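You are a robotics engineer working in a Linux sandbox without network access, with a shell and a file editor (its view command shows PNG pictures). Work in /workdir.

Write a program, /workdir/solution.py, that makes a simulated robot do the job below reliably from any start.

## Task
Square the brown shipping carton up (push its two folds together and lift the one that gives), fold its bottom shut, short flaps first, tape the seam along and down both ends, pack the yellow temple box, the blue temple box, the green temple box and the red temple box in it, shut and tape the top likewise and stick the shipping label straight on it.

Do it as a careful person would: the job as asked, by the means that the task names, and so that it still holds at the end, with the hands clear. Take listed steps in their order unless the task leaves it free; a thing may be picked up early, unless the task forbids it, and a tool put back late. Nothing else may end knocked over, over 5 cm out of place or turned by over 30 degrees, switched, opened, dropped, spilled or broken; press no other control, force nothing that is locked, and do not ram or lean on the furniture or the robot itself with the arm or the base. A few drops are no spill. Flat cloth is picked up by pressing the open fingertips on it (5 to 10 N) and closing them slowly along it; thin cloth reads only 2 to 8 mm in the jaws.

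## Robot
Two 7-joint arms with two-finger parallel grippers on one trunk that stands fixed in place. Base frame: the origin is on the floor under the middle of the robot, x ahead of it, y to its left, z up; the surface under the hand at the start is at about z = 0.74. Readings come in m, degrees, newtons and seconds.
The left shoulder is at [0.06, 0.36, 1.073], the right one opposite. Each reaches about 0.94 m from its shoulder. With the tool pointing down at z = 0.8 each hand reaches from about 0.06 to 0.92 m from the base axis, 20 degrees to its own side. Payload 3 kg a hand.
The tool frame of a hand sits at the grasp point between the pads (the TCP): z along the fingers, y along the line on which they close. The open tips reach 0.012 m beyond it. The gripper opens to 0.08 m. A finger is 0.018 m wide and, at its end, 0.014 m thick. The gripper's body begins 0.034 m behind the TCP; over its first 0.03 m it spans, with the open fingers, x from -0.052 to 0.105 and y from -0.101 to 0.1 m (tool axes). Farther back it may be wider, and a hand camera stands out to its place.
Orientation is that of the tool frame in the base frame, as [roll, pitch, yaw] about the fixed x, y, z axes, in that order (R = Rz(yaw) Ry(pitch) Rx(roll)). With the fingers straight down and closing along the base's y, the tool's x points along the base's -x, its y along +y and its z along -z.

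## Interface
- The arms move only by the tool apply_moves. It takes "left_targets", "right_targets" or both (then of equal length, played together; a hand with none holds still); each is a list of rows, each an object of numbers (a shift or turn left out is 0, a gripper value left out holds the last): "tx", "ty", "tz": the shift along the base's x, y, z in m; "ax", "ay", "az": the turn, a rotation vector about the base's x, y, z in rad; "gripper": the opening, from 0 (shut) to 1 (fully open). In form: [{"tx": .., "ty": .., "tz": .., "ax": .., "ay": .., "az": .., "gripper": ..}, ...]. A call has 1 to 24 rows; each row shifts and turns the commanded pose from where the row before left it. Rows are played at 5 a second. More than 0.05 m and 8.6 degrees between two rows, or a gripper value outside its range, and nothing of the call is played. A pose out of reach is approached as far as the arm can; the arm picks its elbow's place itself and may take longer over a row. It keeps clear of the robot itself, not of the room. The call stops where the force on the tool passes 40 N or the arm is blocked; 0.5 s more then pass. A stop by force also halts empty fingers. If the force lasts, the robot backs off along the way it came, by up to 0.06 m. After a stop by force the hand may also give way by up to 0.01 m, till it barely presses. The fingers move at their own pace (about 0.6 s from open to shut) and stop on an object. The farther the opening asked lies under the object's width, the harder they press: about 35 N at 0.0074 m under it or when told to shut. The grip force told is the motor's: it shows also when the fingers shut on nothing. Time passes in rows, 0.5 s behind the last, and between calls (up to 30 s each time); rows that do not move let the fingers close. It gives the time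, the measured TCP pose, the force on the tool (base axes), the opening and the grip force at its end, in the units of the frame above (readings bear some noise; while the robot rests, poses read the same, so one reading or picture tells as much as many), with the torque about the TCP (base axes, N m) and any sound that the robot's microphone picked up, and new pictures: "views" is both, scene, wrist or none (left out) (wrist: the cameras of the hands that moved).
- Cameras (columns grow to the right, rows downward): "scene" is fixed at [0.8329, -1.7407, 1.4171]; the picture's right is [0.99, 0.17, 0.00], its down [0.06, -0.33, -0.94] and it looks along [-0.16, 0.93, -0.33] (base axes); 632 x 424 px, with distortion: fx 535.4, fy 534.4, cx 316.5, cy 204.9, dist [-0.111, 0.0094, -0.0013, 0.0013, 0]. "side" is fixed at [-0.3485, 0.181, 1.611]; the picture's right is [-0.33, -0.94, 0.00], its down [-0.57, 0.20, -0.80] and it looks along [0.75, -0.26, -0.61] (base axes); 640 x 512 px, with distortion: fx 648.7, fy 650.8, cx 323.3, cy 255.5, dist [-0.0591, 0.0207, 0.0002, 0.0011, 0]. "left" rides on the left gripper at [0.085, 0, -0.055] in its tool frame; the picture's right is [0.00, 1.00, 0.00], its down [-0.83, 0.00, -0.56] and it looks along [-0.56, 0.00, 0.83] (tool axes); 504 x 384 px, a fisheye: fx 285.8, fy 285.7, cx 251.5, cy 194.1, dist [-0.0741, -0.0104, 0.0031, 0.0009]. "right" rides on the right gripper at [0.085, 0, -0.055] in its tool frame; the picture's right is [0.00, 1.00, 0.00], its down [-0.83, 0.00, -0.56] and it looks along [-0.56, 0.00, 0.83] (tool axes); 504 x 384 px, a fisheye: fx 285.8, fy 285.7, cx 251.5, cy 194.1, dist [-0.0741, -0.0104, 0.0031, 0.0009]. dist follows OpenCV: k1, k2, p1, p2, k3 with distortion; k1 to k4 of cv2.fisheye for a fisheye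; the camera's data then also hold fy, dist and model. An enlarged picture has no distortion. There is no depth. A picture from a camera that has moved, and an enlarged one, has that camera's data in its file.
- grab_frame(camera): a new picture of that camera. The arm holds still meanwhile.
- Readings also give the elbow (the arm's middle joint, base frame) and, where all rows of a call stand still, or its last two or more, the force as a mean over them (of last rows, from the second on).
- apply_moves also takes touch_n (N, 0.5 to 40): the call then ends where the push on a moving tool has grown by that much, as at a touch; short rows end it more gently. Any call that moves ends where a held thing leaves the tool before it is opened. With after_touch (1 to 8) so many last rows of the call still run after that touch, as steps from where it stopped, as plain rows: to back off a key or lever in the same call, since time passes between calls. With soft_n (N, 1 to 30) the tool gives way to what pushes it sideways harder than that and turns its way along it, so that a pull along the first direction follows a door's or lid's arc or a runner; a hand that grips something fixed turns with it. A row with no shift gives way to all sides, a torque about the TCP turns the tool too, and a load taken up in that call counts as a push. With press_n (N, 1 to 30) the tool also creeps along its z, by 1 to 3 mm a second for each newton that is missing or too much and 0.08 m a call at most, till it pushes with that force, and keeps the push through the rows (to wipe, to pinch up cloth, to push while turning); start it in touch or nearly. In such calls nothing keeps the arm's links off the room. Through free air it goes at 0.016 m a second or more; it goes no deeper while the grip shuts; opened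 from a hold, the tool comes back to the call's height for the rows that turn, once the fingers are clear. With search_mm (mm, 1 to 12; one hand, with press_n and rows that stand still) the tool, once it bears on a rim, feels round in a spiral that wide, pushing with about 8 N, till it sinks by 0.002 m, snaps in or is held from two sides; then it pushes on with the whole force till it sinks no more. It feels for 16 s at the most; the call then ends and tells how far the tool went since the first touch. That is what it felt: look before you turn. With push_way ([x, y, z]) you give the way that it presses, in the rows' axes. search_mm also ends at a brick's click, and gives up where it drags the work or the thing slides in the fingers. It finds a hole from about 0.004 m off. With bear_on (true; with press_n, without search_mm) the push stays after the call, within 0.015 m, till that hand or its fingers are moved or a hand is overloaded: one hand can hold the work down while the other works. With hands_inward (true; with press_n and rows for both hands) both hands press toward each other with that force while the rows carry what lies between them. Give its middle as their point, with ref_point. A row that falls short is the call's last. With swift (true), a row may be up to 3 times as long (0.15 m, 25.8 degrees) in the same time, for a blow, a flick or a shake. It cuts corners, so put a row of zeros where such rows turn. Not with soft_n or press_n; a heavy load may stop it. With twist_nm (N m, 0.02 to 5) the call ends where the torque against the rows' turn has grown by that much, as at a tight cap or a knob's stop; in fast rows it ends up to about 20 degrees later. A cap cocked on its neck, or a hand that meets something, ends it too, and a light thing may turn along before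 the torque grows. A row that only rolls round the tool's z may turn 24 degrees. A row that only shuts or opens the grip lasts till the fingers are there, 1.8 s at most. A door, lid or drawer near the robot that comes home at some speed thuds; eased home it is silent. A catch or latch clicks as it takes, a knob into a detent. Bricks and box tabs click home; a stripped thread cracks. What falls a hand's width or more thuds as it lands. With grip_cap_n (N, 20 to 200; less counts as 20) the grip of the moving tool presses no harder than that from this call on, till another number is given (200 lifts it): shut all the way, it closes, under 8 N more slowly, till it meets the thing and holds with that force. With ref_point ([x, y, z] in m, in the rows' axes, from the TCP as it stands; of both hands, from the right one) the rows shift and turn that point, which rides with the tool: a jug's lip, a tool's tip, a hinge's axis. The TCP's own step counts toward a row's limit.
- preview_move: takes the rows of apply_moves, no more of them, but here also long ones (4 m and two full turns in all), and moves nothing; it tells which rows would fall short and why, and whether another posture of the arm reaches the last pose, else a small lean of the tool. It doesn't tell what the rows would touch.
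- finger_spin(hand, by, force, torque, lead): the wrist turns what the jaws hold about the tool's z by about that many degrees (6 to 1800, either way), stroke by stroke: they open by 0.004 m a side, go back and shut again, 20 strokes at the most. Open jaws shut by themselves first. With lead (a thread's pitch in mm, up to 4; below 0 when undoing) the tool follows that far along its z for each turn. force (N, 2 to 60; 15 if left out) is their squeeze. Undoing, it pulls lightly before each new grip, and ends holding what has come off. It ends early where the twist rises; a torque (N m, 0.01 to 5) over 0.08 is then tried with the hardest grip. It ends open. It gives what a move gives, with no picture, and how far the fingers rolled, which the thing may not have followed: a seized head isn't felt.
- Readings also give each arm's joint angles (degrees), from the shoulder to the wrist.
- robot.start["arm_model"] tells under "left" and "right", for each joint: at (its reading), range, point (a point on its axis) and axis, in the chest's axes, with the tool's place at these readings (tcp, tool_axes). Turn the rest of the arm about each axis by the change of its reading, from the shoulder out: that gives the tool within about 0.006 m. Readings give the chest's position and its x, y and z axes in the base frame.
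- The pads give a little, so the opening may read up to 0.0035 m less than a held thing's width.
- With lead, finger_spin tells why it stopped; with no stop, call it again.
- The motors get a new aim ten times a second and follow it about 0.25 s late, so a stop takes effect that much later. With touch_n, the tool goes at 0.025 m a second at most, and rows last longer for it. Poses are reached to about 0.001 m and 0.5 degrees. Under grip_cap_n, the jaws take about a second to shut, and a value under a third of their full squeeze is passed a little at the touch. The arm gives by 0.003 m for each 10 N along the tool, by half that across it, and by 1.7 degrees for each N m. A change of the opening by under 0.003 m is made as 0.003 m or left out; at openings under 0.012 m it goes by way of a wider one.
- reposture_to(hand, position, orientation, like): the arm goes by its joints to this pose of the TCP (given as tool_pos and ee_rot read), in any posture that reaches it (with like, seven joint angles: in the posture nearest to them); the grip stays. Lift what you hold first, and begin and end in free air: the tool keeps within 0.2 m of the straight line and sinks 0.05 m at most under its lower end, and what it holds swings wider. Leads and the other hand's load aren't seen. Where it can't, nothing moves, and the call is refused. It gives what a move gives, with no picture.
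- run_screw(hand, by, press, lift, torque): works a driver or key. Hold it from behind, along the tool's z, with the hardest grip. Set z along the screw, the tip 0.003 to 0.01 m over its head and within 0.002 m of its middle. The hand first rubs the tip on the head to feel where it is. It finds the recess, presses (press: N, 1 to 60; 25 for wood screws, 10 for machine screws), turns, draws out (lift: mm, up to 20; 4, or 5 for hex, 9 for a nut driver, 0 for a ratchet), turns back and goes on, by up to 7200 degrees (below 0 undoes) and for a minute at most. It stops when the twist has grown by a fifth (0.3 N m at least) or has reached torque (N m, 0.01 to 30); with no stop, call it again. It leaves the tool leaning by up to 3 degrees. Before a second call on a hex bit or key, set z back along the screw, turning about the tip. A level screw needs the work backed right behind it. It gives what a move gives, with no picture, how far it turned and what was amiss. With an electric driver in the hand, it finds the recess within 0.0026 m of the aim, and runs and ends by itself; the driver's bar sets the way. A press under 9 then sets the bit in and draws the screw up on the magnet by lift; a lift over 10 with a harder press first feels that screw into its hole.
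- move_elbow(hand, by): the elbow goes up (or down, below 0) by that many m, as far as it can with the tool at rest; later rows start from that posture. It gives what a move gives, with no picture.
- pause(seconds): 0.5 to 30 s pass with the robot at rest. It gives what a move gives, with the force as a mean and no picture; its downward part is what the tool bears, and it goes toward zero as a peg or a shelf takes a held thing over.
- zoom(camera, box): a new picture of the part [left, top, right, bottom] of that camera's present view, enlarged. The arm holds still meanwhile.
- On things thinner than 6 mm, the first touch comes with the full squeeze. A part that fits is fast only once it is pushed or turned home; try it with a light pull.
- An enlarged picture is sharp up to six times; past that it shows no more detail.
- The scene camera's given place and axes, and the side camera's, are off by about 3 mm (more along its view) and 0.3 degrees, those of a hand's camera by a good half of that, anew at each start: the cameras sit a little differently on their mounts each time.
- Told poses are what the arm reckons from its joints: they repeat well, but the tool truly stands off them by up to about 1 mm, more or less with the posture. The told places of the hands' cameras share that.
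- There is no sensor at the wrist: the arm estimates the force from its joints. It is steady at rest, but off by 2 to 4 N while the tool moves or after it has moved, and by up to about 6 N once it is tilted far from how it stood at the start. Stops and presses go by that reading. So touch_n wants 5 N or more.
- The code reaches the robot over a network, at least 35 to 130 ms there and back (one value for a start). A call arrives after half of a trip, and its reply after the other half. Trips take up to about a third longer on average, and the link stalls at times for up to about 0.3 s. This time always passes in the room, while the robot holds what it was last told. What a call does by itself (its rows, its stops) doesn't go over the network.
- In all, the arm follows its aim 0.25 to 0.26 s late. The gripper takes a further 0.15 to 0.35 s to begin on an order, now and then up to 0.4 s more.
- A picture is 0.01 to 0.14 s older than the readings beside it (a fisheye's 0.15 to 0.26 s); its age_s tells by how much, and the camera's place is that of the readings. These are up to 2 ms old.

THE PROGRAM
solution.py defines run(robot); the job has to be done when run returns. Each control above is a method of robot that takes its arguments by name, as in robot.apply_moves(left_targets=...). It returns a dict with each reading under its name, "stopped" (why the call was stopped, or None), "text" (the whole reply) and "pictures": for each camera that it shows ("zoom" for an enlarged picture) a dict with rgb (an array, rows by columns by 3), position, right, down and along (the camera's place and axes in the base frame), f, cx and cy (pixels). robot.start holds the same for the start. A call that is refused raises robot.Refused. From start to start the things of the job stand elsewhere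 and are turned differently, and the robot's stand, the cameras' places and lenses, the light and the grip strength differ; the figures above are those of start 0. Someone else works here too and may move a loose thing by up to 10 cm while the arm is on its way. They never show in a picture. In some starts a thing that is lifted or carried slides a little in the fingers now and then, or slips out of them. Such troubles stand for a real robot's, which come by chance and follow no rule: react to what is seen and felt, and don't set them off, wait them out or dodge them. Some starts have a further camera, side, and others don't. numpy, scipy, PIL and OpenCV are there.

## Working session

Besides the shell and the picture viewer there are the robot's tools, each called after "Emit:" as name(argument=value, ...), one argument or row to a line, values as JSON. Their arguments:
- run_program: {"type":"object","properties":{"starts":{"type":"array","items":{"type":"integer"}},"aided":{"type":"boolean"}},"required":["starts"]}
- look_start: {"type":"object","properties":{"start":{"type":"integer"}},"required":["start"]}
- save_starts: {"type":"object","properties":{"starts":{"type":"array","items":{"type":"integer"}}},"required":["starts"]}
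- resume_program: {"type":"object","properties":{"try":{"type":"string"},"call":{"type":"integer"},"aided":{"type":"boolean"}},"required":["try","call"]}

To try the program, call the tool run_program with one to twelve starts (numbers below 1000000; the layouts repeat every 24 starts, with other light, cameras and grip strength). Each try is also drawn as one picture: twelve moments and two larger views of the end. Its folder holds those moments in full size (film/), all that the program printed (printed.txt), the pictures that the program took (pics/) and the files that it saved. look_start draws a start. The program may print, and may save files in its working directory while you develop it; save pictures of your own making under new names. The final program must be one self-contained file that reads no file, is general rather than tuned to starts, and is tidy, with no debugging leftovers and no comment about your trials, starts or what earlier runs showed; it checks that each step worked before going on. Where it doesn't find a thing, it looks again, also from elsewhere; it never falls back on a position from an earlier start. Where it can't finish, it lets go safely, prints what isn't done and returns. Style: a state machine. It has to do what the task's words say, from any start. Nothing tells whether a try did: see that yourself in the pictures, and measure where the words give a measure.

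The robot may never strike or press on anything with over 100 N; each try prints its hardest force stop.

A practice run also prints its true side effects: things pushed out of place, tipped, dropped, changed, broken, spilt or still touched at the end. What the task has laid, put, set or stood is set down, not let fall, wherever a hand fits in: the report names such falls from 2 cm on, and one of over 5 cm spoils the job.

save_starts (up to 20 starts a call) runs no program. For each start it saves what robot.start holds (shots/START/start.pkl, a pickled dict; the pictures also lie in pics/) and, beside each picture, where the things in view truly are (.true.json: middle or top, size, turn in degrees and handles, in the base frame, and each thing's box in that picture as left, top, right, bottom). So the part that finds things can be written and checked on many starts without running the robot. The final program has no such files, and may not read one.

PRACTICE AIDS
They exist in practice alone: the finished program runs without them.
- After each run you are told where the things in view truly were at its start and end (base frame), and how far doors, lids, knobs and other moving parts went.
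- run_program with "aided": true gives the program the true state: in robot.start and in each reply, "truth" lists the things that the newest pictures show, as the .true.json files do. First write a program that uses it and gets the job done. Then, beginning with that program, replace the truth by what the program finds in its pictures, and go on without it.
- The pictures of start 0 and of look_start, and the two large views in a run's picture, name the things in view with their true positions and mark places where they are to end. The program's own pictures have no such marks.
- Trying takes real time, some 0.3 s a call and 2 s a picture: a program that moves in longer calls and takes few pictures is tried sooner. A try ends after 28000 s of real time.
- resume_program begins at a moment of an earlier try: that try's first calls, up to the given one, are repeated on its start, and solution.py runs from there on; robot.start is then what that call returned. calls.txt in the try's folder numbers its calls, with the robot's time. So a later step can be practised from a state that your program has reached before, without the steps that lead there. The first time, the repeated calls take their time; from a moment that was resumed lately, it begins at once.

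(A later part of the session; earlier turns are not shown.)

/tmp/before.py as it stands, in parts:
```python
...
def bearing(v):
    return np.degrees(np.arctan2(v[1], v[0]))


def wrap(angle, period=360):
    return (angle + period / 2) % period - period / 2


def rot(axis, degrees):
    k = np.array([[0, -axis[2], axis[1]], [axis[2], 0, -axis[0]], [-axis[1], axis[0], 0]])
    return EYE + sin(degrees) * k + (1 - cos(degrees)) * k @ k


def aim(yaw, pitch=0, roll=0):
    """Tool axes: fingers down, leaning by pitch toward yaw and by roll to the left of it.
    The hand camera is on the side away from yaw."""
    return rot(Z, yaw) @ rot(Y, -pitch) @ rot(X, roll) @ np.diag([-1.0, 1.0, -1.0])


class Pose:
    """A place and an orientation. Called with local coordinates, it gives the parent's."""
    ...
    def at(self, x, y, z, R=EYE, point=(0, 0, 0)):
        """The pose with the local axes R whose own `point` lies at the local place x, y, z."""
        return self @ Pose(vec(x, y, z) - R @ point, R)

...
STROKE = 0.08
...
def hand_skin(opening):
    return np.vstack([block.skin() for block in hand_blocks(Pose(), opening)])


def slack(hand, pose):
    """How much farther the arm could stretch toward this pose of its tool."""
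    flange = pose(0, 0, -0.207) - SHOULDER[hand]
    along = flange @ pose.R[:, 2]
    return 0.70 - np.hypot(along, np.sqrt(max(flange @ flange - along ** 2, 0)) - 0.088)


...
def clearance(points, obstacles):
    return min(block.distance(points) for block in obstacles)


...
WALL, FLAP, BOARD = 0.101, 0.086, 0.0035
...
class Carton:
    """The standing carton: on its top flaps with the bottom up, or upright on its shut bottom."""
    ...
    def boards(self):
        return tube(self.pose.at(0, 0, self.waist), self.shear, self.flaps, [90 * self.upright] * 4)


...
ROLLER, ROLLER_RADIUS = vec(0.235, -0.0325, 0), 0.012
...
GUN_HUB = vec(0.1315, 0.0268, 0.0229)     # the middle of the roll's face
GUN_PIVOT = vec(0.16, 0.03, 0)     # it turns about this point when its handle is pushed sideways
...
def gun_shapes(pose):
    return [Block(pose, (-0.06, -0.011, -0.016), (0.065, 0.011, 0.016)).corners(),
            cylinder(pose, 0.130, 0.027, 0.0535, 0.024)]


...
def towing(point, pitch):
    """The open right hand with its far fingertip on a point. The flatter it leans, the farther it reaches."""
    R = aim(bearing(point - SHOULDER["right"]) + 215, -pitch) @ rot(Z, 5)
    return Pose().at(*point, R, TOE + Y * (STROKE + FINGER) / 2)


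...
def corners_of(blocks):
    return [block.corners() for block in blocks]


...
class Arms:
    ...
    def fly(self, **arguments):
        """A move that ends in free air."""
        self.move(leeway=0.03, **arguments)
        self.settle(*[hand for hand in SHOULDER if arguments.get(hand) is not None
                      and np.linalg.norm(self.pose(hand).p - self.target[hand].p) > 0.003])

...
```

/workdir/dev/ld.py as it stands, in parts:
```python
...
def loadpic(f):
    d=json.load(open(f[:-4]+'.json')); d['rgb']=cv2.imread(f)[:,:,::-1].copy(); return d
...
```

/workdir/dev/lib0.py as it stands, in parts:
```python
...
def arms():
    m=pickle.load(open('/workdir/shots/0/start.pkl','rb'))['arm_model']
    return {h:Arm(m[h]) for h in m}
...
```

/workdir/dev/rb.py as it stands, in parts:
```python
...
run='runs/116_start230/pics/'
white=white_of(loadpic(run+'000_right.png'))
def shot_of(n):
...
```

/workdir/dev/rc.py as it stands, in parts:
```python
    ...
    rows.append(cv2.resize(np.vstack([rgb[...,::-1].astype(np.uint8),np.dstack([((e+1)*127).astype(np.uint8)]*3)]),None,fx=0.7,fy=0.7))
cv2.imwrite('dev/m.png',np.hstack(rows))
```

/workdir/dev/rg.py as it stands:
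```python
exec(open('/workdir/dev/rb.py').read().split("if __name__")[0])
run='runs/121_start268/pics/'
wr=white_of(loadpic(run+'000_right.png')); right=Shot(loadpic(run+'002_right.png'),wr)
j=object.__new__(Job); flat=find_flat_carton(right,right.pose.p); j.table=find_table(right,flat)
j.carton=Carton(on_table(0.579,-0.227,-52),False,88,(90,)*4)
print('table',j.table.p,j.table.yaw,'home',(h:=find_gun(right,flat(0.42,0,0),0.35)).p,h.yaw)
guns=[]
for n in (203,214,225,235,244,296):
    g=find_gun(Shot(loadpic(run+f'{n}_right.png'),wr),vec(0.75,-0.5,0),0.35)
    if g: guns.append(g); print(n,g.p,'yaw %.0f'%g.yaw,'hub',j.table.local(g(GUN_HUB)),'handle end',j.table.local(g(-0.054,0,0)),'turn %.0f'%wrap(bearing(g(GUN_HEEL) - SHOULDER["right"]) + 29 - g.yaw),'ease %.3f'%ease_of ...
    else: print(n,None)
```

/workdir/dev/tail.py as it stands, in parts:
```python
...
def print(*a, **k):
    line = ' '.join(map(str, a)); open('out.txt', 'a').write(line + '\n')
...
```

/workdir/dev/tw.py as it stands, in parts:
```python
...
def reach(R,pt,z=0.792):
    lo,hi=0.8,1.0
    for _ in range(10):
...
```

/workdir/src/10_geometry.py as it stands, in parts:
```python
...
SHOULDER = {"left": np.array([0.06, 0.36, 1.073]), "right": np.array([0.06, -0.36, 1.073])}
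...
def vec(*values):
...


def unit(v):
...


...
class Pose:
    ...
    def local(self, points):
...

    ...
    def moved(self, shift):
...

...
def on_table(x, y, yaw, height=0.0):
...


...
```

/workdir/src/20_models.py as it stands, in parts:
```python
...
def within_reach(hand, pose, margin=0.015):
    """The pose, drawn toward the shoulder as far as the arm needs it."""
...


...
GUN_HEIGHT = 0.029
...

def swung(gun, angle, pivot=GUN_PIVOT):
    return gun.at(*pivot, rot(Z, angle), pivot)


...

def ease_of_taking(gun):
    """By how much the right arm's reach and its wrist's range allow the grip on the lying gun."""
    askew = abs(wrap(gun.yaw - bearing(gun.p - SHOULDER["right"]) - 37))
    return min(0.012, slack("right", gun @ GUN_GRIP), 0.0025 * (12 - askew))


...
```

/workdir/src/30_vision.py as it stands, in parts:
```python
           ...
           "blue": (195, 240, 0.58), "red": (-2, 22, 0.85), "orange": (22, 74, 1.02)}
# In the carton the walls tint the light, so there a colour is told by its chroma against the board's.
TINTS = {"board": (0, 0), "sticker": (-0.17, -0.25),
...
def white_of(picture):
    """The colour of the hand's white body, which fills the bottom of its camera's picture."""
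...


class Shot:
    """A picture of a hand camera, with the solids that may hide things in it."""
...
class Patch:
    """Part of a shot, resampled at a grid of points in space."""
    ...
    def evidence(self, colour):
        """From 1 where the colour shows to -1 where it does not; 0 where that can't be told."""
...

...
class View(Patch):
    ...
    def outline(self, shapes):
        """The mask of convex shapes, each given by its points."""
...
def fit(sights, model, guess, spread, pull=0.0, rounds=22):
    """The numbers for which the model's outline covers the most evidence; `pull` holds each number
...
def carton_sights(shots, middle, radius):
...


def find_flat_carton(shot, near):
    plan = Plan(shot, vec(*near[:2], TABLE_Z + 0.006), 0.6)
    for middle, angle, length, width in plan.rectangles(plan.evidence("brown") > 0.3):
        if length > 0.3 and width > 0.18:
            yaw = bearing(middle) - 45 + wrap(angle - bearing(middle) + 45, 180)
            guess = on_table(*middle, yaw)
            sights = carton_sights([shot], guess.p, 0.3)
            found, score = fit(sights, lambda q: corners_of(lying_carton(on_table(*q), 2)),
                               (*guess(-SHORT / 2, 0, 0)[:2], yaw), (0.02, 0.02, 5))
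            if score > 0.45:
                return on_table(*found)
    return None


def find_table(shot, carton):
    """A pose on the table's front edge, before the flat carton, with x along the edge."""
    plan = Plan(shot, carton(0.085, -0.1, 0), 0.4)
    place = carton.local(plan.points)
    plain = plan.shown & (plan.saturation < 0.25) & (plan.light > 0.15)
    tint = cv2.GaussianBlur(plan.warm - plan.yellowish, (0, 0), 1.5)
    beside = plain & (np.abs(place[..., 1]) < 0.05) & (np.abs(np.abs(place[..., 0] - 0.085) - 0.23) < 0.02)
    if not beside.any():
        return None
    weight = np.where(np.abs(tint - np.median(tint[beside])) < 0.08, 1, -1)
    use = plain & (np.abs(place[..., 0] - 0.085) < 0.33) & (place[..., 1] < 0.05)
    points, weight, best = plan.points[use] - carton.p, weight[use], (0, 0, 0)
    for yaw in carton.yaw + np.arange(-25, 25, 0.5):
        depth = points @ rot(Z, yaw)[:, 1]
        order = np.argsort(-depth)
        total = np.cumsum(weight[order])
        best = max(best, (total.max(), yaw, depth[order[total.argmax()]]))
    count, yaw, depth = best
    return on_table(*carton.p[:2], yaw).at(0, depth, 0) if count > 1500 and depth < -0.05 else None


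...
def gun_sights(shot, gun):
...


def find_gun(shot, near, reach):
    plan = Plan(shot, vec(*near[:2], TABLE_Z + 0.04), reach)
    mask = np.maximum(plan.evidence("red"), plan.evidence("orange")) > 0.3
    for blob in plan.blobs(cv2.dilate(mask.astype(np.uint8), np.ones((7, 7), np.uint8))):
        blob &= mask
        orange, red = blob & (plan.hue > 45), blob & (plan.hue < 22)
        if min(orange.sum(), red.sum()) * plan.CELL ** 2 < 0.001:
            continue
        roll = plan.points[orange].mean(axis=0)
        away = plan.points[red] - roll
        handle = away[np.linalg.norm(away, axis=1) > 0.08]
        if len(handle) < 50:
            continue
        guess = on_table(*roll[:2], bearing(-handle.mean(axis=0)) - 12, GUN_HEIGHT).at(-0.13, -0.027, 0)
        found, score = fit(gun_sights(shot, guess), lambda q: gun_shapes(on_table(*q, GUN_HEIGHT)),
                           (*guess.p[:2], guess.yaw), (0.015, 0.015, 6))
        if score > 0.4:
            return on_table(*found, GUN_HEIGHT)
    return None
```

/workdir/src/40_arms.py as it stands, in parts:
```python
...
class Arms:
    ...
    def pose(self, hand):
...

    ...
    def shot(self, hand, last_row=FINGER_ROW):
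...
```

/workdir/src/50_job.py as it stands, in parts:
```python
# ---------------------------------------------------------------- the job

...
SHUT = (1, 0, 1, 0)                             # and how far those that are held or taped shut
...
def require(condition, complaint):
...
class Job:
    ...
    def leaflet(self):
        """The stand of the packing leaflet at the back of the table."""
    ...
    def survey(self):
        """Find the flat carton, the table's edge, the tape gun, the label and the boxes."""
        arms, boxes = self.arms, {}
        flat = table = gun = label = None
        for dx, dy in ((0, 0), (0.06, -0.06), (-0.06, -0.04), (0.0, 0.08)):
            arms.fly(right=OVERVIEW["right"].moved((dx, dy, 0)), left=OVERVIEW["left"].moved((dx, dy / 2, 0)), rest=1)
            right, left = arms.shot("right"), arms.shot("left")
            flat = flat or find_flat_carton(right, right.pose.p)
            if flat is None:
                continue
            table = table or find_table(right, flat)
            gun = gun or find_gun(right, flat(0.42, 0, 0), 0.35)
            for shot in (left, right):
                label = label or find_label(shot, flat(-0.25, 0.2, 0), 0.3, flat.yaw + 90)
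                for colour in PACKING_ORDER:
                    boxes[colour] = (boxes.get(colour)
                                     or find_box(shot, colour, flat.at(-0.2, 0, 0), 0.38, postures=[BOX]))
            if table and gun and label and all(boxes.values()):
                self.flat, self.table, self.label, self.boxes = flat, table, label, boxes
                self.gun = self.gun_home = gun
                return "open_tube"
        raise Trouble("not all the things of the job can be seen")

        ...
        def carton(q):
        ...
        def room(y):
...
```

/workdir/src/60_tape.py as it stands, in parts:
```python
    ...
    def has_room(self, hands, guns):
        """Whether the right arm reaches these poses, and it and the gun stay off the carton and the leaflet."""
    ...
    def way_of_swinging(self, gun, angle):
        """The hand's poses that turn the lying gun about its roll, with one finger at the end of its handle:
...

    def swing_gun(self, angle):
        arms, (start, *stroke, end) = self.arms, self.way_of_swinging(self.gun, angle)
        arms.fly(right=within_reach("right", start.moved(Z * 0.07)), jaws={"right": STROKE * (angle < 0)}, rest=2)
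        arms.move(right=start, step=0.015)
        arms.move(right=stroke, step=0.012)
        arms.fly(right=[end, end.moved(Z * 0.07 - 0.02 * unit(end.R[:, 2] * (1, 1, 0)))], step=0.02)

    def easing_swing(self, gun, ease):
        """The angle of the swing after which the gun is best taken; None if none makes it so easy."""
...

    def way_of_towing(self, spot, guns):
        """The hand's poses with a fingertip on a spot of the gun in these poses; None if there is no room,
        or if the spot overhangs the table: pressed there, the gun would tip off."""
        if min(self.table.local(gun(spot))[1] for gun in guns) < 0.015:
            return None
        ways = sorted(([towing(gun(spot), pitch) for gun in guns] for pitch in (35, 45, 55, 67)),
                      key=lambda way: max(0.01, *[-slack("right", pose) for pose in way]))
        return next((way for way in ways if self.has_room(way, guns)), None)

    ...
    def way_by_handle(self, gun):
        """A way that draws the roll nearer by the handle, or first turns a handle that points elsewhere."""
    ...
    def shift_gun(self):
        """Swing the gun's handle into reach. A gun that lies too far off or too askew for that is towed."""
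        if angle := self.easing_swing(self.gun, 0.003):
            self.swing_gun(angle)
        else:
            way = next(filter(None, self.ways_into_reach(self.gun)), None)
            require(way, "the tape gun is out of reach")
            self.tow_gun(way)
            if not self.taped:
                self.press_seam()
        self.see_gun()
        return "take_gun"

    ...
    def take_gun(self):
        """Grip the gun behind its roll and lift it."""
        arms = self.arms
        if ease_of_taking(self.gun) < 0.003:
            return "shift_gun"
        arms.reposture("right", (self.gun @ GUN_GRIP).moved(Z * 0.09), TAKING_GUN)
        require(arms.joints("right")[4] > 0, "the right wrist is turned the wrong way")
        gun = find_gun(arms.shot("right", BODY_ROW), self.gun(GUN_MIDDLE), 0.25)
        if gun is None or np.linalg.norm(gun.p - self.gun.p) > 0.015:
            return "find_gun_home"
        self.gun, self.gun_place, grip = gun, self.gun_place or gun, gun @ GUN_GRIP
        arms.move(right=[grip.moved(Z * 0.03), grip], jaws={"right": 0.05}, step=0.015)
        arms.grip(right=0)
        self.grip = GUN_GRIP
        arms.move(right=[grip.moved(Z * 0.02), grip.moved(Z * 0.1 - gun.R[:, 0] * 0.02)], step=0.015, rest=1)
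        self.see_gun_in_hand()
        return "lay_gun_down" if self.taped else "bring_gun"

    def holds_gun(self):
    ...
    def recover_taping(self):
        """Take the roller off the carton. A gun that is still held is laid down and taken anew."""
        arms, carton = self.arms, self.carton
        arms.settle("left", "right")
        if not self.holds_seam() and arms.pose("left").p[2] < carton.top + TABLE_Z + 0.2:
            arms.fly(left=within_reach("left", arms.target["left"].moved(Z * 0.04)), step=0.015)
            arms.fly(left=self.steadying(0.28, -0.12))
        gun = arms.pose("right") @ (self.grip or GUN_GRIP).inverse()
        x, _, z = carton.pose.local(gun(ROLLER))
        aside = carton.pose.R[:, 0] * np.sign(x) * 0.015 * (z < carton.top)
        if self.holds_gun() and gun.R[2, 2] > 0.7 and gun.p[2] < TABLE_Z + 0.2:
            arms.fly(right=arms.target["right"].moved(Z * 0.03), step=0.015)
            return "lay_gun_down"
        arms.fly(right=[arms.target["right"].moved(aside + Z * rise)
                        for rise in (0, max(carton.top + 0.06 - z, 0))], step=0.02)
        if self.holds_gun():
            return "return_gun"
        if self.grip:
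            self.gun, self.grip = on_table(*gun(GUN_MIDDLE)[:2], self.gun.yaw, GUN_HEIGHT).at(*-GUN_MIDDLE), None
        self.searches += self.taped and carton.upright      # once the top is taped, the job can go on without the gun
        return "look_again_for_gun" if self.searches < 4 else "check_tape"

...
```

```bash
cd /workdir && python3 - <<'EOF'
p='src/30_vision.py'; s=open(p).read()
s=s.replace('''def find_table(shot, carton):''','''def white_by_board(shot, carton):
    """The room tints the hand's white body. Correct that white till the flat carton shows the board's chroma."""
    x, y = np.meshgrid(np.arange(-0.1, 0.25, 0.005), np.arange(-0.11, 0.11, 0.005))
    patch = Patch(shot, carton(np.dstack([x, y, 0 * x + 2 * BOARD])))
    board = patch.evidence("brown") > 0
    if board.sum() < 300:
        return shot.white
    chroma = vec(np.median(patch.warm[board]), np.median(patch.yellowish[board]))
    warm, yellowish = chroma - np.clip(chroma, *BOARD_CHROMA)
    return shot.white * np.exp((warm, 0, -yellowish))


def find_table(shot, carton):''')
s=s.replace('''# In the carton the walls tint''','''BOARD_CHROMA = (0.198, 0.325), (0.24, 0.355)      # least and most, of red over green and of green over blue
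# In the carton the walls tint''')
open(p,'w').write(s)
p='src/50_job.py'; s=open(p).read()
s=s.replace('''            table = table or find_table(right, flat)
''','''            for hand, shot in (("left", left), ("right", right)):
                shot.white = arms.white[hand] = white_by_board(shot, flat)
            table = table or find_table(right, flat)
''')
open(p,'w').write(s)
EOF
cat > dev/rc3.py <<'EOF'
exec(open('/workdir/dev/rb.py').read().split("if __name__")[0])
run='runs/121_start278/pics/'
W={c:white_of(loadpic(run+f'000_{c}.png')) for c in ('left','right')}
right=Shot(loadpic(run+'002_right.png'),W['right']); left=Shot(loadpic(run+'003_left.png'),W['left'])
flat=find_flat_carton(right,right.pose.p)
W2={'left':white_by_board(left,flat),'right':white_by_board(right,flat)}; print(W,W2)
for name,w in (('old',W),('new',W2)):
  for pics,flaps,spread,fl,doubt in ((['091_left','092_right'],(0,72,0,72),0.012,(3,3,3,10),False),(['125_right'],(90,)*4,0.006,SHUT,True),(['151_right'],(90,)*4,0.006,SHUT,True)):
    shots=[Shot(loadpic(run+n+'.png'),w[n.split('_')[1]]) for n in pics]
    old=Carton(on_table(0.629,-0.227,-54),False,88,flaps)
    sights = carton_sights(shots, old.pose(0, 0, old.waist + 0.02), 0.25 + spread)
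    found, score = fit(sights, lambda q: corners_of(Carton(on_table(*q[:3]), False, q[3], q[4:]).boards()),(*old.pose.p[:2], old.pose.yaw, old.shear, *old.flaps),(spread, spread, 3, 1, *fl),pull=vec(0, 0, 0, 40, 40, 40, 40, 40))
    print(name,pics,found,'%.2f'%score)
EOF
cat >> dev/rg.py <<'EOF'
def why(hands,guns):
    fixed=[*j.carton.boards(),j.leaflet()]
    def gun_room(gun):
        points = np.vstack(gun_shapes(gun) + [gun(ROLLER)])
        return clearance(points, fixed[:-1]) - 0.015, clearance(points, fixed[-1:]) + 0.02, j.table.local(gun(GUN_PIVOT))[1] - 0.07
    return 'slack %.3f fore %.3f skin %.3f'%(min(slack('right',p) for p in hands),min(clearance(np.linspace(p(0,0,-0.2),SHOULDER['right'],20),fixed) for p in hands),min(clearance(p(hand_skin(STROKE)),fixed) for p in hands)),np.min([gun_room(g) for g in guns],axis=0)
g=guns[-1]; hub=g(GUN_HUB); rim=g.local(hub+0.042*unit((SHOULDER['right']-hub)*(1,1,0)))
for sh in ((0,0.07),(0.04,0.06),(0.07,0.07),(0.05,0.1)):
    shift=j.table.R@vec(*sh,0); gs=[g.moved(shift*s) for s in np.linspace(0,1,4)]
    print(sh,'handle after',j.way_by_handle(g.moved(shift*0.8)) is not None)
    for pitch in (15,25,35): print('  ',pitch,why([towing(x(rim),pitch) for x in gs],gs))
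EOF
(python3 dev/rc3.py > dev/o1.txt 2>&1 &  python3 dev/rg.py | tail -16; wait); cat dev/o1.txt; cat dev/tail.py; sed -n 1,16p src/40_arms.py; grep -n "^def aim" -A8 src/10_geometry.py; grep -n "^def slack" -A12 src/*.py; grep -n "^TIP\|^TOE\|^HEEL\|^FINGER\|^STROKE\|TIP,.*=" src/*.py
```

```text
(0, 0.07) handle after True
   15 ('slack 0.209 fore 0.077 skin -0.002', array([0.015, 0.133, 0.001]))
   25 ('slack 0.231 fore 0.070 skin -0.002', array([0.015, 0.133, 0.001]))
   35 ('slack 0.247 fore 0.064 skin -0.002', array([0.015, 0.133, 0.001]))
(0.04, 0.06) handle after True
   15 ('slack 0.185 fore 0.087 skin -0.002', array([0.022, 0.143, 0.001]))
   25 ('slack 0.208 fore 0.086 skin -0.002', array([0.022, 0.143, 0.001]))
   35 ('slack 0.224 fore 0.086 skin -0.002', array([0.022, 0.143, 0.001]))
(0.07, 0.07) handle after True
   15 ('slack 0.156 fore 0.089 skin -0.002', array([0.022, 0.133, 0.001]))
   25 ('slack 0.179 fore 0.092 skin -0.002', array([0.022, 0.133, 0.001]))
   35 ('slack 0.195 fore 0.095 skin -0.002', array([0.022, 0.133, 0.001]))
(0.05, 0.1) handle after True
   15 ('slack 0.153 fore 0.084 skin -0.002', array([0.022, 0.104, 0.001]))
   25 ('slack 0.175 fore 0.079 skin -0.002', array([0.022, 0.104, 0.001]))
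   35 ('slack 0.192 fore 0.075 skin -0.002', array([0.022, 0.104, 0.001]))
{'left': array([165., 151., 157.]), 'right': array([165., 142., 139.])} {'left': array([165.   , 151.   , 155.735]), 'right': array([157.749, 142.   , 144.301])}
old ['091_left', '092_right'] [  0.629  -0.215 -55.246  87.499  -3.72   72.106   1.413  67.204] 0.36
old ['125_right'] [  0.659  -0.192 -55.056  88.231  90.357  90.     90.167  90.   ] -0.02
old ['151_right'] [  0.66   -0.192 -54.171  88.237  90.252  90.     89.78   90.   ] 0.02
new ['091_left', '092_right'] [  0.628  -0.216 -55.267  87.435  -2.854  71.411   0.627  67.802] 0.71
new ['125_right'] [  0.63   -0.21  -55.567  88.034  90.109  90.     89.938  90.   ] 0.64
new ['151_right'] [  0.632  -0.21  -54.198  88.044  90.262  90.     89.893  90.   ] 0.68


# ======== DEV ========
import pickle, os, glob, time, traceback, sys
np.set_printoptions(precision=3, suppress=True, linewidth=200)
_fit = fit; LOG = [0]
def fit(sights, model, *a, **k):
    r = _fit(sights, model, *a, **k); ims = []
    for v, w in sights:
        im = np.dstack([w * 100 + 128] * 3).astype(np.uint8); im[~v.shown] = (90, 60, 60)
        cs, _ = cv2.findContours(v.outline(model(r[0])), cv2.RETR_LIST, cv2.CHAIN_APPROX_NONE); cv2.drawContours(im, cs, -1, (0, 0, 255), 1)
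        cv2.putText(im, f'{r[1]:.2f}', (5, 25), 0, 0.8, (0, 255, 255), 2); ims.append(im)
    LOG.append(r[1]); cv2.imwrite(f'fit_{D.n:03d}_{len(LOG):03d}.jpg', np.hstack(ims)); return r
class D: heard = ''; n = 0; truth = {}; job = None
class Proxy:
    def __init__(s, r): s._r = r; s.start = r.start; s.Refused = r.Refused
    def __getattr__(s, k):
        def f(**a):
            r = getattr(s._r, k)(**a); D.n += 1; D.heard += ' ' + (r.get('heard') or '')
            for t in r.get('truth') or []: D.truth[t['name'].replace('brown shipping ', '')] = dict(t, n=D.n)
            D.log.write(f"{D.n} {k} t={r.get('t')} " + ' '.join(f"{h[0]}{mm(r[h + '_tool_pos'])} F{mm(r[h + '_ft_force'], 1)} w{r[h + '_width'] * 1000:.1f} q{mm(r[h + '_joint angles'], 1)} E{mm(r[h + '_elbow'])}" for h in SHOULDER if h + '_width' in r and (h + '_targets' in a or a.get('hand') == h)) + f" {r.get('heard') or ''} {r.get('stopped') or ''} {' '.join(l for l in r.get('text', '').splitlines() if 'out of reach' in l)} | {joints()} {cart() if D.job and D.job.carton else ''}\n"); D.log.flush()
            return r
        return f
def mm(x, k=1000): return '[' + ' '.join(f'{a * k:.0f}' for a in x) + ']'
def joints():
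    o = ''
    for n, t in sorted(D.truth.items()):
        if 'now' in t and abs(t['now']) > 1.5 and 'back wall' not in n and 'right wall' not in n and t['n'] >= D.n - 2:
            w = n.split()[1:]; o += {'back': 'K'}.get(w[0], w[0][0].upper()) + w[1][0] + f"{t['now']:.0f} "
    return o
def rep(tag='', hands=('left', 'right'), pic=None, jt=True):
    j = D.job; a = j.arms
    if pic: a.call('grab_frame', camera=pic)
    K = j.carton.pose if j.carton else j.flat or Pose()
    print(' ', D.n, tag, joints() if jt else '', ' '.join(f"{h[0]}{mm(K.local(a.pose(h).p))} F{mm(a.force(h) @ K.R, 1)} w{a.opening(h) * 1000:.0f} e{np.linalg.norm(a.pose(h).p - a.target[h].p) * 1000:.0f}" for h in hands), flush=True)
_see = Job.see_carton
def see(s, *a, **k):
    old = s.carton
    try: return _see(s, *a, **k)
    finally:
        c = s.carton; o = f"  {D.n} see d{mm(old.pose.local(c.pose.p)[:2])} y{c.pose.yaw:.1f} sh{c.shear:.0f} fl{mm(c.flaps, 1)} s{LOG[-1]:.2f}"
        t = D.truth.get('carton')
        if t and t['n'] >= D.n - 2:
            b = vec(cos(c.shear), sin(c.shear), 0) * SHORT / 2 + Y * BOARD / 2; p = c.pose.local(t['centre'])
            o += f" err{mm((p - b * np.sign(p[1]))[:2])} {wrap(t['yaw'] - c.pose.yaw, 180):.1f} " + joints()
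        print(o, flush=True)
Job.see_carton = see
_seel = Job.see_lying
def seel(s, *a, **k):
    old = s.flat
    try: return _seel(s, *a, **k)
    finally:
        t = D.truth.get('carton'); print(f"  {D.n} lying d{mm(old.local(s.flat.p)[:2])} sh{s.shear:.0f} s{LOG[-1]:.2f}", f"err{mm(s.flat.local(t['centre'])[:2])} {t['yaw'] - s.flat.yaw:.1f} " + joints() if t else '', flush=True)
Job.see_lying = seel
def dev_job(robot):
    D.log = open('log.txt', 'w'); robot = Proxy(robot); state = 'survey'
    if RESUME:
        D.n, state, d, ad = pickle.load(open(RESUME, 'rb'))
        def thaw(x):
            if isinstance(x, tuple) and len(x) == 3 and isinstance(x[0], str) and x[0] == 'obj':
                o = object.__new__(globals()[x[1]]); o.__dict__.update(thaw(x[2])); return o
            return {k: thaw(v) for k, v in x.items()} if isinstance(x, dict) else [thaw(v) for v in x] if isinstance(x, list) else x
        robot.start = dict(robot.start, pictures={h: {'rgb': np.ones((384, 504, 3))} for h in SHOULDER})
        job = Job(robot); job.__dict__.update(thaw(d)); now = job.arms.now; job.arms.__dict__.update(thaw(ad)); job.arms.now.update(now)
    else: job = Job(robot)
    for h in SHOULDER:
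        if np.linalg.norm(job.arms.pose(h).p - job.arms.target[h].p) > 0.02: job.arms.settle(h)
    D.job = job; return job, START or state
def save(job, state):
    def freeze(x):
        if isinstance(x, (Pose, Block, Carton)): return ('obj', type(x).__name__, freeze(x.__dict__))
        return {k: freeze(v) for k, v in x.items() if k not in ('pictures', 'truth')} if isinstance(x, dict) else [freeze(v) for v in x] if isinstance(x, list) else x
    pickle.dump((D.n, state, freeze({k: v for k, v in job.__dict__.items() if k != 'arms'}), freeze({k: v for k, v in job.arms.__dict__.items() if k != 'robot'})), open(f'st_{D.n:03d}_{state}.pkl', 'wb'))
QUIET = False; _print = print
def print(*a, **k):
    line = ' '.join(map(str, a)); open('out.txt', 'a').write(line + '\n')
    if not QUIET or 'TROUBLE' in line or ' end ' in line: _print(line[:260] if QUIET else line, flush=True)
def run(robot):
    job, state = dev_job(robot); t0 = time.time(); first = True; visits = collections.Counter()
    while state and hasattr(job, state) and (first or state != STOP):
        visits[state] += 1
        if visits[state] > (4 if RECOVERY.get(state) == state else 14): state = 'give_up'
        save(job, state); print(D.n, state, f"t={job.arms.now['t']:.0f} real={time.time() - t0:.0f}", flush=True); first = False
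        try: state = getattr(job, state)()
        except Trouble as e:
            print(D.n, 'TROUBLE', state, str(e)[:130], [f'{f.name}:{f.lineno}' for f in traceback.extract_tb(sys.exc_info()[2])[1:3]]); rep()
            state = RECOVERY.get(state, 'give_up')
    save(job, state); print(D.n, 'end', state, f"real={time.time() - t0:.0f}", job.to_do, {k: v for k, v in visits.items() if k in ('shift_box', 'take_gun', 'pick_box')})
def zoom_at(cam, P, half=60):
    sys.path.insert(0,'/workdir/dev'); import lib0
    a=D.job.arms; pic=a.call('grab_frame',camera=cam)['pictures'][cam] if cam not in D.__dict__ else getattr(D,cam); setattr(D,cam,pic) if cam in('scene','side') else None
    u,v=lib0.project(pic,P)[0]; H,W=pic['rgb'].shape[:2]; hv=half*H/W
    u=np.clip(u,half,W-half); v=np.clip(v,hv,H-hv); a.call('zoom',camera=cam,box=[int(u-half),int(v-hv),int(u+half),int(v+hv)])
_sg = Job.see_gun
def sg(s):
    g = _sg(s); t = D.truth.get('red tape gun'); h = s.gun_home
    print(f"  {D.n} gun y{g.yaw:.0f} moved{mm(s.table.R.T @ (g(GUN_MIDDLE) - h(GUN_MIDDLE)))} slack{slack('right', g @ GUN_GRIP) * 1000:.0f} s{LOG[-1]:.2f}", f"err{mm(g.local(t['handles'][0]))} {t['yaw'] - g.yaw:.0f}" if t and t['n'] >= D.n - 1 else '', flush=True); return g
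Job.see_gun = sg
_sh = Job.see_gun_in_hand
def sh(s):
    try: _sh(s)
    finally:
        g = s.arms.pose('right') @ s.grip.inverse(); t = D.truth.get('red tape gun')
        print(f"  {D.n} inhand d{mm(s.grip.p - GUN_GRIP.p)} piv{np.degrees(turn_between(GUN_GRIP, s.grip)[1]):.1f} s{LOG[-1]:.2f} w{s.arms.opening('right') * 1000:.1f} grip{s.arms.now['right_gripper_force']:.0f}", f"err h{mm(g.local(t['handles'][0]))} c{mm(g.local(t['centre']) - GUN_MIDDLE)}" if t and t['n'] >= D.n - 1 else '', flush=True)
Job.see_gun_in_hand = sh
def cart():
    c = D.job.carton; t = D.truth.get('carton')
    if not t or t['n'] < D.n - 2: return ''
    b = Y * (SHORT + BOARD) / 2; p = c.pose.local(t['centre'])
    return f"cart{mm((p - b * np.sign(p[1]))[:2])} {wrap(t['yaw'] - c.pose.yaw, 180):.1f}"
_lt = Job.lay_tape
def lt(s, *st):
    n = D.n; D.heard = ''
    try: return _lt(s, *st)
    finally:
        a = s.arms; K = s.carton.pose; r = s.grip.local(ROLLER)
        print(f"  {n}-{D.n} lay {st[0][0]*1000:.0f}..{st[-1][0]*1000:.0f} depth{s.depth*1000:.1f} w{a.opening('right')*1000:.1f} q{mm(a.joints('right'), 1)} {cart()} {''.join(w[0] for w in D.heard.split())}", flush=True)
Job.lay_tape = lt
_sb = Job.see_boxes
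def sb(s, reach):
    old = dict(getattr(D, 'boxes', {})); r = _sb(s, reach); o = ''; D.boxes = {**old, **{c: s.boxes[c].pose.p for c in r}}
    o += ''.join(f' MOVED {c}{mm(s.boxes[c].pose.p - old[c])}' for c in r if c in old and np.linalg.norm(s.boxes[c].pose.p - old[c]) > 0.015)
    for c in r:
        t = D.truth.get(c + ' temple box'); b = s.boxes[c]
        o += f" {c[0]}{'N' * int(b.high[2] > 0.04)}" + (f"{mm(b.pose.local(t['centre'])[:2])}{wrap(t['yaw'] - b.pose.yaw, 180):.0f}" if t and t['n'] >= D.n - 1 else '')
    print(f"  {D.n} boxes{o}", flush=True); return r
Job.see_boxes = sb
_hb = Job.see_held_box
def hb(s, shot, c):
    try: return _hb(s, shot, c)
    finally:
        t = D.truth.get(c + ' temple box'); h = s.held
        print(f"  {D.n} held c{mm(h.pose(0, 0, h.high[2] / 2))} tilt{np.degrees(np.arcsin(h.pose.R[0, 2])):.0f} s{LOG[-1]:.2f} w{s.arms.opening('right') * 1000:.0f}", f"true{mm(s.arms.pose('right').local(t['centre']))}" if t and t['n'] >= D.n - 1 else '', flush=True)
Job.see_held_box = hb
_li = Job.look_inside
def li(s):
    r = _li(s); K = s.carton.pose
    print(f"  {D.n} inside", ' '.join(c[0] + mm(v) for c, v in r.items()), '| true', ' '.join(f"{c[0]}{mm(K.local(t['centre']))}{wrap(t['yaw'] - K.yaw - 90, 180):.0f}" for c in r for t in [D.truth.get(c + ' temple box')] if t and t['n'] >= D.n - 1), flush=True); return r
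Job.look_inside = li
_ssl = Job.see_stuck_label
def ssl(s):
    r = _ssl(s); t = D.truth.get('shipping label'); K = s.carton.pose
    print(f"  {D.n} stuck {mm(K.local(r.p)[:2])} {wrap(r.yaw - K.yaw, 180):.1f} s{LOG[-1]:.2f}", f"true{mm(K.local(t['centre']))} {wrap(t['yaw'] - D.truth['carton']['yaw'], 90):.0f} tilt{t['tilt']}" if t else ''); return r
Job.see_stuck_label = ssl
_bl = bare_length
def bare_length(shots, c):
    r = _bl(shots, c); print(f"  {D.n} bare {r * 1000:.0f}"); return r
_bo = Job.bear_on
def bo(s, st):
    try: return _bo(s, st)
    finally:
        if st[1] == -90 or st[1] == 90: print(f"    {D.n} bear {st[0] * 1000:.0f} {lag(s, st)} d{s.depth * 1000:.1f}")
def lag(s, st):
    a = s.arms; r = s.grip.local(ROLLER); n = s.carton.pose.R @ vec(sin(st[1]), 0, cos(st[1]))
    return f"lag{(a.pose('right')(r) - a.target['right'](r)) @ n * 1000:.1f} F{a.force('right') @ n:.1f}"
Job.bear_on = bo
_sr = Job.set_roller
def sr(s, st, cant=0):
    old = Job.see_gun_in_hand
    def spy(s): print(f"    {D.n} free {lag(s, st)} cant{cant}"); return old(s)
    Job.see_gun_in_hand = spy
    try: return _sr(s, st, cant)
    finally: Job.see_gun_in_hand = old
Job.set_roller = sr
_carry = Job.carry
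def carry(s, *st):
    try: return _carry(s, *st)
    finally:
        A, turn, tilt = st[-1]; B = A.at(0, 0, 0, rot(X, turn)); t = D.truth.get('carton'); a = s.arms
        if t: 
            p = B.local(t['centre']); print(f"  {D.n} carried gap{s.gap*1000:.0f} skew{s.skew:.1f} N{(a.force('right') - a.force('left')) @ A.R[:, 0] / 2:.1f} F{mm(p)} lag{wrap(np.degrees(np.arctan2(p[2], p[1])) - np.degrees(np.arctan2(0.0228, 0.0868 * np.sign(p[1])))):.0f} n{t['n']}")
Job.carry = carry
_tg = Job.tow_gun
def tg(s, way):
    n = D.n
    try: return _tg(s, way)
    finally: print(f"  {n}-{D.n} tow {len(way)} from{mm(way[0].p)} to{mm(way[-1].p)} slack{slack('right', way[0]) * 1000:.0f}")
Job.tow_gun = tg
# ---------------------------------------------------------------- the arms

class Arms:
    """The robot's controls, by poses instead of rows."""

    def __init__(self, robot):
        self.robot, self.now, self.sounds = robot, dict(robot.start), ""
        self.target = {hand: self.pose(hand) for hand in SHOULDER}
        self.white = {hand: white_of(robot.start["pictures"][hand]) for hand in SHOULDER}

    def call(self, control, **arguments):
        try:
            reply = getattr(self.robot, control)(**arguments)
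        except self.robot.Refused as refusal:
            raise Trouble(f"the robot refused {control}: {refusal}") from None
        self.now.update(reply)
59:def aim(yaw, pitch=0, roll=0):
60-    """Tool axes: fingers down, leaning by pitch toward yaw and by roll to the left of it.
61-    The hand camera is on the side away from yaw."""
62-    return rot(Z, yaw) @ rot(Y, -pitch) @ rot(X, roll) @ np.diag([-1.0, 1.0, -1.0])
63-
64-
65-class Pose:
66-    """A place and an orientation. Called with local coordinates, it gives the parent's."""
67-
src/20_models.py:27:def slack(hand, pose):
src/20_models.py-28-    """How much farther the arm could stretch toward this pose of its tool."""
src/20_models.py-29-    flange = pose(0, 0, -0.207) - SHOULDER[hand]
src/20_models.py-30-    along = flange @ pose.R[:, 2]
src/20_models.py-31-    return 0.70 - np.hypot(along, np.sqrt(max(flange @ flange - along ** 2, 0)) - 0.088)
src/20_models.py-32-
src/20_models.py-33-
src/20_models.py-34-def wrist_spin(pose):
src/20_models.py-35-    """How far the right hand, fingers down, is turned from the middle of its wrist's range."""
src/20_models.py-36-    return wrap(bearing(-pose.R[:, 0]) - bearing(pose.p - SHOULDER["right"]) - 45)
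src/20_models.py-37-
src/20_models.py-38-
src/20_models.py-39-def within_reach(hand, pose, margin=0.015):
src/20_models.py:3:TIP = vec(0, 0, 0.012)             # the end of the fingers, in tool axes
src/20_models.py:4:HEEL = vec(0.009, 0, 0.012)        # its edge on the camera's side
src/20_models.py:5:TOE = vec(-0.009, 0, 0.012)        # its other edge
src/20_models.py:6:FINGER = 0.0135                    # a fingertip's thickness
src/20_models.py:8:STROKE = 0.08
src/30_vision.py:3:FINGER_ROW, BODY_ROW = 252, 360    # the hand's own fingers and its body show below these rows
```

```bash
cd /workdir && python3 - <<'EOF'
p='src/20_models.py'; s=open(p).read()
s=s.replace('''def swung(gun, angle''','''def gun_on_rim(x, y, yaw):
    """A gun that has fallen may stand on its roll's rim and its handle's end."""
    return on_table(x, y, yaw, 0.032).at(0, 0, 0, rot(Y, -21) @ rot(X, -90))


def lies_flat(gun):
    return gun.R[2, 2] > 0.7


def swung(gun, angle''')
s=s.replace('''def ease_of_taking(gun):''','''def nudging(points, pitch):
    """The shut right hand at these points, leaning away from its shoulder."""
    return [Pose(point, aim(bearing(point - SHOULDER["right"]), pitch)) for point in points]


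def ease_of_taking(gun):''')
open(p,'w').write(s)

p='src/30_vision.py'; s=open(p).read()
old=s[s.index("        found, score = fit(gun_sights(shot, guess)"):s.index("# ---------------------------------------------------------------- the job")] if "# ---------------------------------------------------------------- the job" in s else s[s.index("        found, score = fit(gun_sights(shot, guess)"):]
tail=old[old.index("    return None"):]
s=s.replace(old,'''        sights = gun_sights(shot, guess)
        found, score = fit(sights, lambda q: gun_shapes(on_table(*q, GUN_HEIGHT)),
                           (*guess.p[:2], guess.yaw), (0.015, 0.015, 6))
        if score < 0.7:
            standing, better = fit(sights, lambda q: gun_shapes(gun_on_rim(*q)), found, (0.025, 0.025, 12))
            if better > max(score + 0.05, 0.4):
                return gun_on_rim(*standing)
        if score > 0.4:
            return on_table(*found, GUN_HEIGHT)
'''+tail)
open(p,'w').write(s)

p='src/60_tape.py'; s=open(p).read()
s=s.replace('''    def swing_gun(self, angle):
        arms, (start, *stroke, end) = self.arms, self.way_of_swinging(self.gun, angle)
        arms.fly(right=within_reach("right", start.moved(Z * 0.07)), jaws={"right": STROKE * (angle < 0)}, rest=2)
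''','''    def swing_gun(self, angle):
        self.nudge_gun(self.way_of_swinging(self.gun, angle), STROKE * (angle < 0))

    def nudge_gun(self, way, opening=0):
        """Come down beside the gun, push it along a way and lift off."""
        arms, (start, *stroke, end) = self.arms, way
        arms.fly(right=within_reach("right", start.moved(Z * 0.07)), jaws={"right": opening}, rest=2)
''')
s=s.replace('''    def way_of_towing(self, spot, guns):''','''    def way_of_nudging(self, points, guns, pitches):
        """The shut hand's poses at these points, as upright as the arm reaches them; None if there is no room."""
        ways = (nudging(points, pitch) for pitch in pitches)
        return next((way for way in ways if min(slack("right", pose) for pose in way) > 0.003
                     and self.has_room(way, guns)), None)

    def way_of_tipping(self, gun):
        """A way that pushes a standing gun over by the top of its roll, so that the hub's face comes up."""
        top = gun(GUN_HUB) + Z * 0.045
        points = [top - gun.R[:, 2] * depth for depth in (-0.04, -0.015, 0.02, 0.05, 0.035)]
        return self.way_of_nudging(points, [gun], (10, 25, 40, 55))

    def way_round(self, gun):
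        """A way that pushes a handle round from its side, if it points quite elsewhere."""
        turn = wrap(bearing(gun(GUN_PIVOT) - SHOULDER["right"]) + 33 - gun.yaw)
        for most in (70, 40) * int(abs(turn) > 40):
            guns = [swung(gun, angle) for angle in np.linspace(0, np.clip(turn, -most, most), 7)]
            stations = [(guns[0], 0.045), *((there, 0.028) for there in guns), (guns[-1], 0.04)]
            for x in (-0.035, -0.01):
                points = [there(x, side * np.sign(turn), 0.004) for there, side in stations]
                if way := self.way_of_nudging(points, guns, (10, 22)):
                    return way
        return None

    def way_of_towing(self, spot, guns):''')
s=s.replace('''        """Swing the gun's handle into reach. A gun that lies too far off or too askew for that is towed."""
        if angle := self.easing_swing(self.gun, 0.003):
            self.swing_gun(angle)
        else:''','''        """Lay a standing gun flat, and swing its handle into reach. One that lies too far off for that is towed."""
        if not lies_flat(self.gun):
            way = self.way_of_tipping(self.gun)
            require(way, "the tape gun stands out of reach")
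            self.nudge_gun(way)
        elif angle := self.easing_swing(self.gun, 0.003):
            self.swing_gun(angle)
        elif way := self.way_round(self.gun):
            self.nudge_gun(way)
        else:''')
s=s.replace('''        if ease_of_taking(self.gun) < 0.003:
            return "shift_gun"''','''        if ease_of_taking(self.gun) < 0.003 or not lies_flat(self.gun):
            return "shift_gun"''')
s=s.replace("if self.holds_gun() and gun.R[2, 2] > 0.7 and","if self.holds_gun() and lies_flat(gun) and")
open(p,'w').write(s)
EOF
cat > dev/rg2.py <<'EOF'
exec(open('/workdir/dev/rb.py').read().split("if __name__")[0])
_fit=fit; SC=[]; IM=[]
def fit(sights,model,*a,**k):
    r=_fit(sights,model,*a,**k); SC.append(round(float(r[1]),2)); v,w=sights[0]
    im=np.dstack([w*100+128]*3).astype(np.uint8); cs,_=cv2.findContours(v.outline(model(r[0])),cv2.RETR_LIST,cv2.CHAIN_APPROX_NONE); cv2.drawContours(im,cs,-1,(0,0,255),2); cv2.putText(im,'%.2f'%r[1],(5,30),0,1,(0,255,255),2); IM.append(cv2.resize(im,(260,260))); return r
for st,ns,c in ((265,(206,221,236,251,266,281,283),(0.570,-0.286,-48)),(268,(203,214,225,235),(0.579,-0.227,-52))):
    run=f'runs/121_start{st}/pics/'; wr=white_of(loadpic(run+'000_right.png')); right=Shot(loadpic(run+'002_right.png'),wr); k=len(IM)
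    j=object.__new__(Job); flat=find_flat_carton(right,right.pose.p); j.table=find_table(right,flat); wr=white_by_board(right,flat); del IM[k:]
    j.carton=Carton(on_table(*c),False,88,(90,)*4)
    for n in ns:
        SC.clear(); g=find_gun(Shot(loadpic(run+f'{n}_right.png'),wr),vec(0.8,-0.5,0),0.35)
        if g is None: print(st,n,None,SC); continue
        w=j.way_round(g) if lies_flat(g) else j.way_of_tipping(g)
        print(st,n,SC,g.p,'yaw %.0f'%g.yaw,lies_flat(g),'hub',j.table.local(g(GUN_HUB)),None if w is None else (w[0].p,w[-2].p,round(np.degrees(np.arccos(-w[0].R[2,2])))))
IM+=[IM[0]*0]*(-len(IM)%6); cv2.imwrite('dev/m.png',np.vstack([np.hstack(IM[i:i+6]) for i in range(0,len(IM),6)]))
EOF
python3 dev/rg2.py; tail -22 src/30_vision.py | head -30
```

```text
265 206 [0.51, 0.69] [ 0.952 -0.641  0.772] yaw 140 False hub [0.353 0.135 0.054] (array([ 0.81 , -0.605,  0.839]), array([ 0.867, -0.536,  0.839]), 25)
265 221 [0.33, 0.55] [ 0.952 -0.64   0.772] yaw 140 False hub [0.353 0.135 0.054] (array([ 0.81 , -0.604,  0.839]), array([ 0.867, -0.535,  0.839]), 25)
265 236 [0.34, 0.55] [ 0.935 -0.631  0.772] yaw 137 False hub [0.333 0.138 0.054] (array([ 0.796, -0.587,  0.839]), array([ 0.857, -0.521,  0.839]), 10)
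265 251 [0.38, 0.52] [ 0.934 -0.632  0.772] yaw 137 False hub [0.332 0.136 0.054] (array([ 0.794, -0.588,  0.839]), array([ 0.856, -0.522,  0.839]), 10)
265 266 [0.35, 0.52] [ 0.933 -0.633  0.772] yaw 137 False hub [0.333 0.135 0.054] (array([ 0.794, -0.589,  0.839]), array([ 0.855, -0.523,  0.839]), 10)
265 281 [0.27, 0.69] [ 0.793 -0.632  0.772] yaw 133 False hub [0.232 0.046 0.054] (array([ 0.657, -0.578,  0.839]), array([ 0.723, -0.517,  0.839]), 10)
265 283 [-0.04, 0.54] [ 0.793 -0.634  0.772] yaw 133 False hub [0.233 0.043 0.054] (array([ 0.656, -0.581,  0.839]), array([ 0.722, -0.519,  0.839]), 10)
268 203 [0.85] [ 0.984 -0.483  0.769] yaw 135 True hub [0.32  0.228 0.052] None
268 214 [0.83] [ 0.964 -0.473  0.769] yaw 149 True hub [0.31  0.19  0.052] None
268 225 [0.96] [ 0.829 -0.521  0.769] yaw 133 True hub [0.238 0.095 0.052] (array([ 0.886, -0.516,  0.773]), array([ 0.662, -0.625,  0.773]), 22)
268 235 [0.87] [ 0.753 -0.567  0.769] yaw 110 True hub [0.218 0.062 0.052] (array([ 0.807, -0.585,  0.773]), array([ 0.558, -0.597,  0.773]), 10)
        blob &= mask
        orange, red = blob & (plan.hue > 45), blob & (plan.hue < 22)
        if min(orange.sum(), red.sum()) * plan.CELL ** 2 < 0.001:
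            continue
        roll = plan.points[orange].mean(axis=0)
        away = plan.points[red] - roll
        handle = away[np.linalg.norm(away, axis=1) > 0.08]
        if len(handle) < 50:
            continue
        guess = on_table(*roll[:2], bearing(-handle.mean(axis=0)) - 12, GUN_HEIGHT).at(-0.13, -0.027, 0)
        sights = gun_sights(shot, guess)
        found, score = fit(sights, lambda q: gun_shapes(on_table(*q, GUN_HEIGHT)),
                           (*guess.p[:2], guess.yaw), (0.015, 0.015, 6))
        if score < 0.7:
            standing, better = fit(sights, lambda q: gun_shapes(gun_on_rim(*q)), found, (0.025, 0.025, 12))
            if better > max(score + 0.05, 0.4):
                return gun_on_rim(*standing)
        if score > 0.4:
            return on_table(*found, GUN_HEIGHT)
    return None
```

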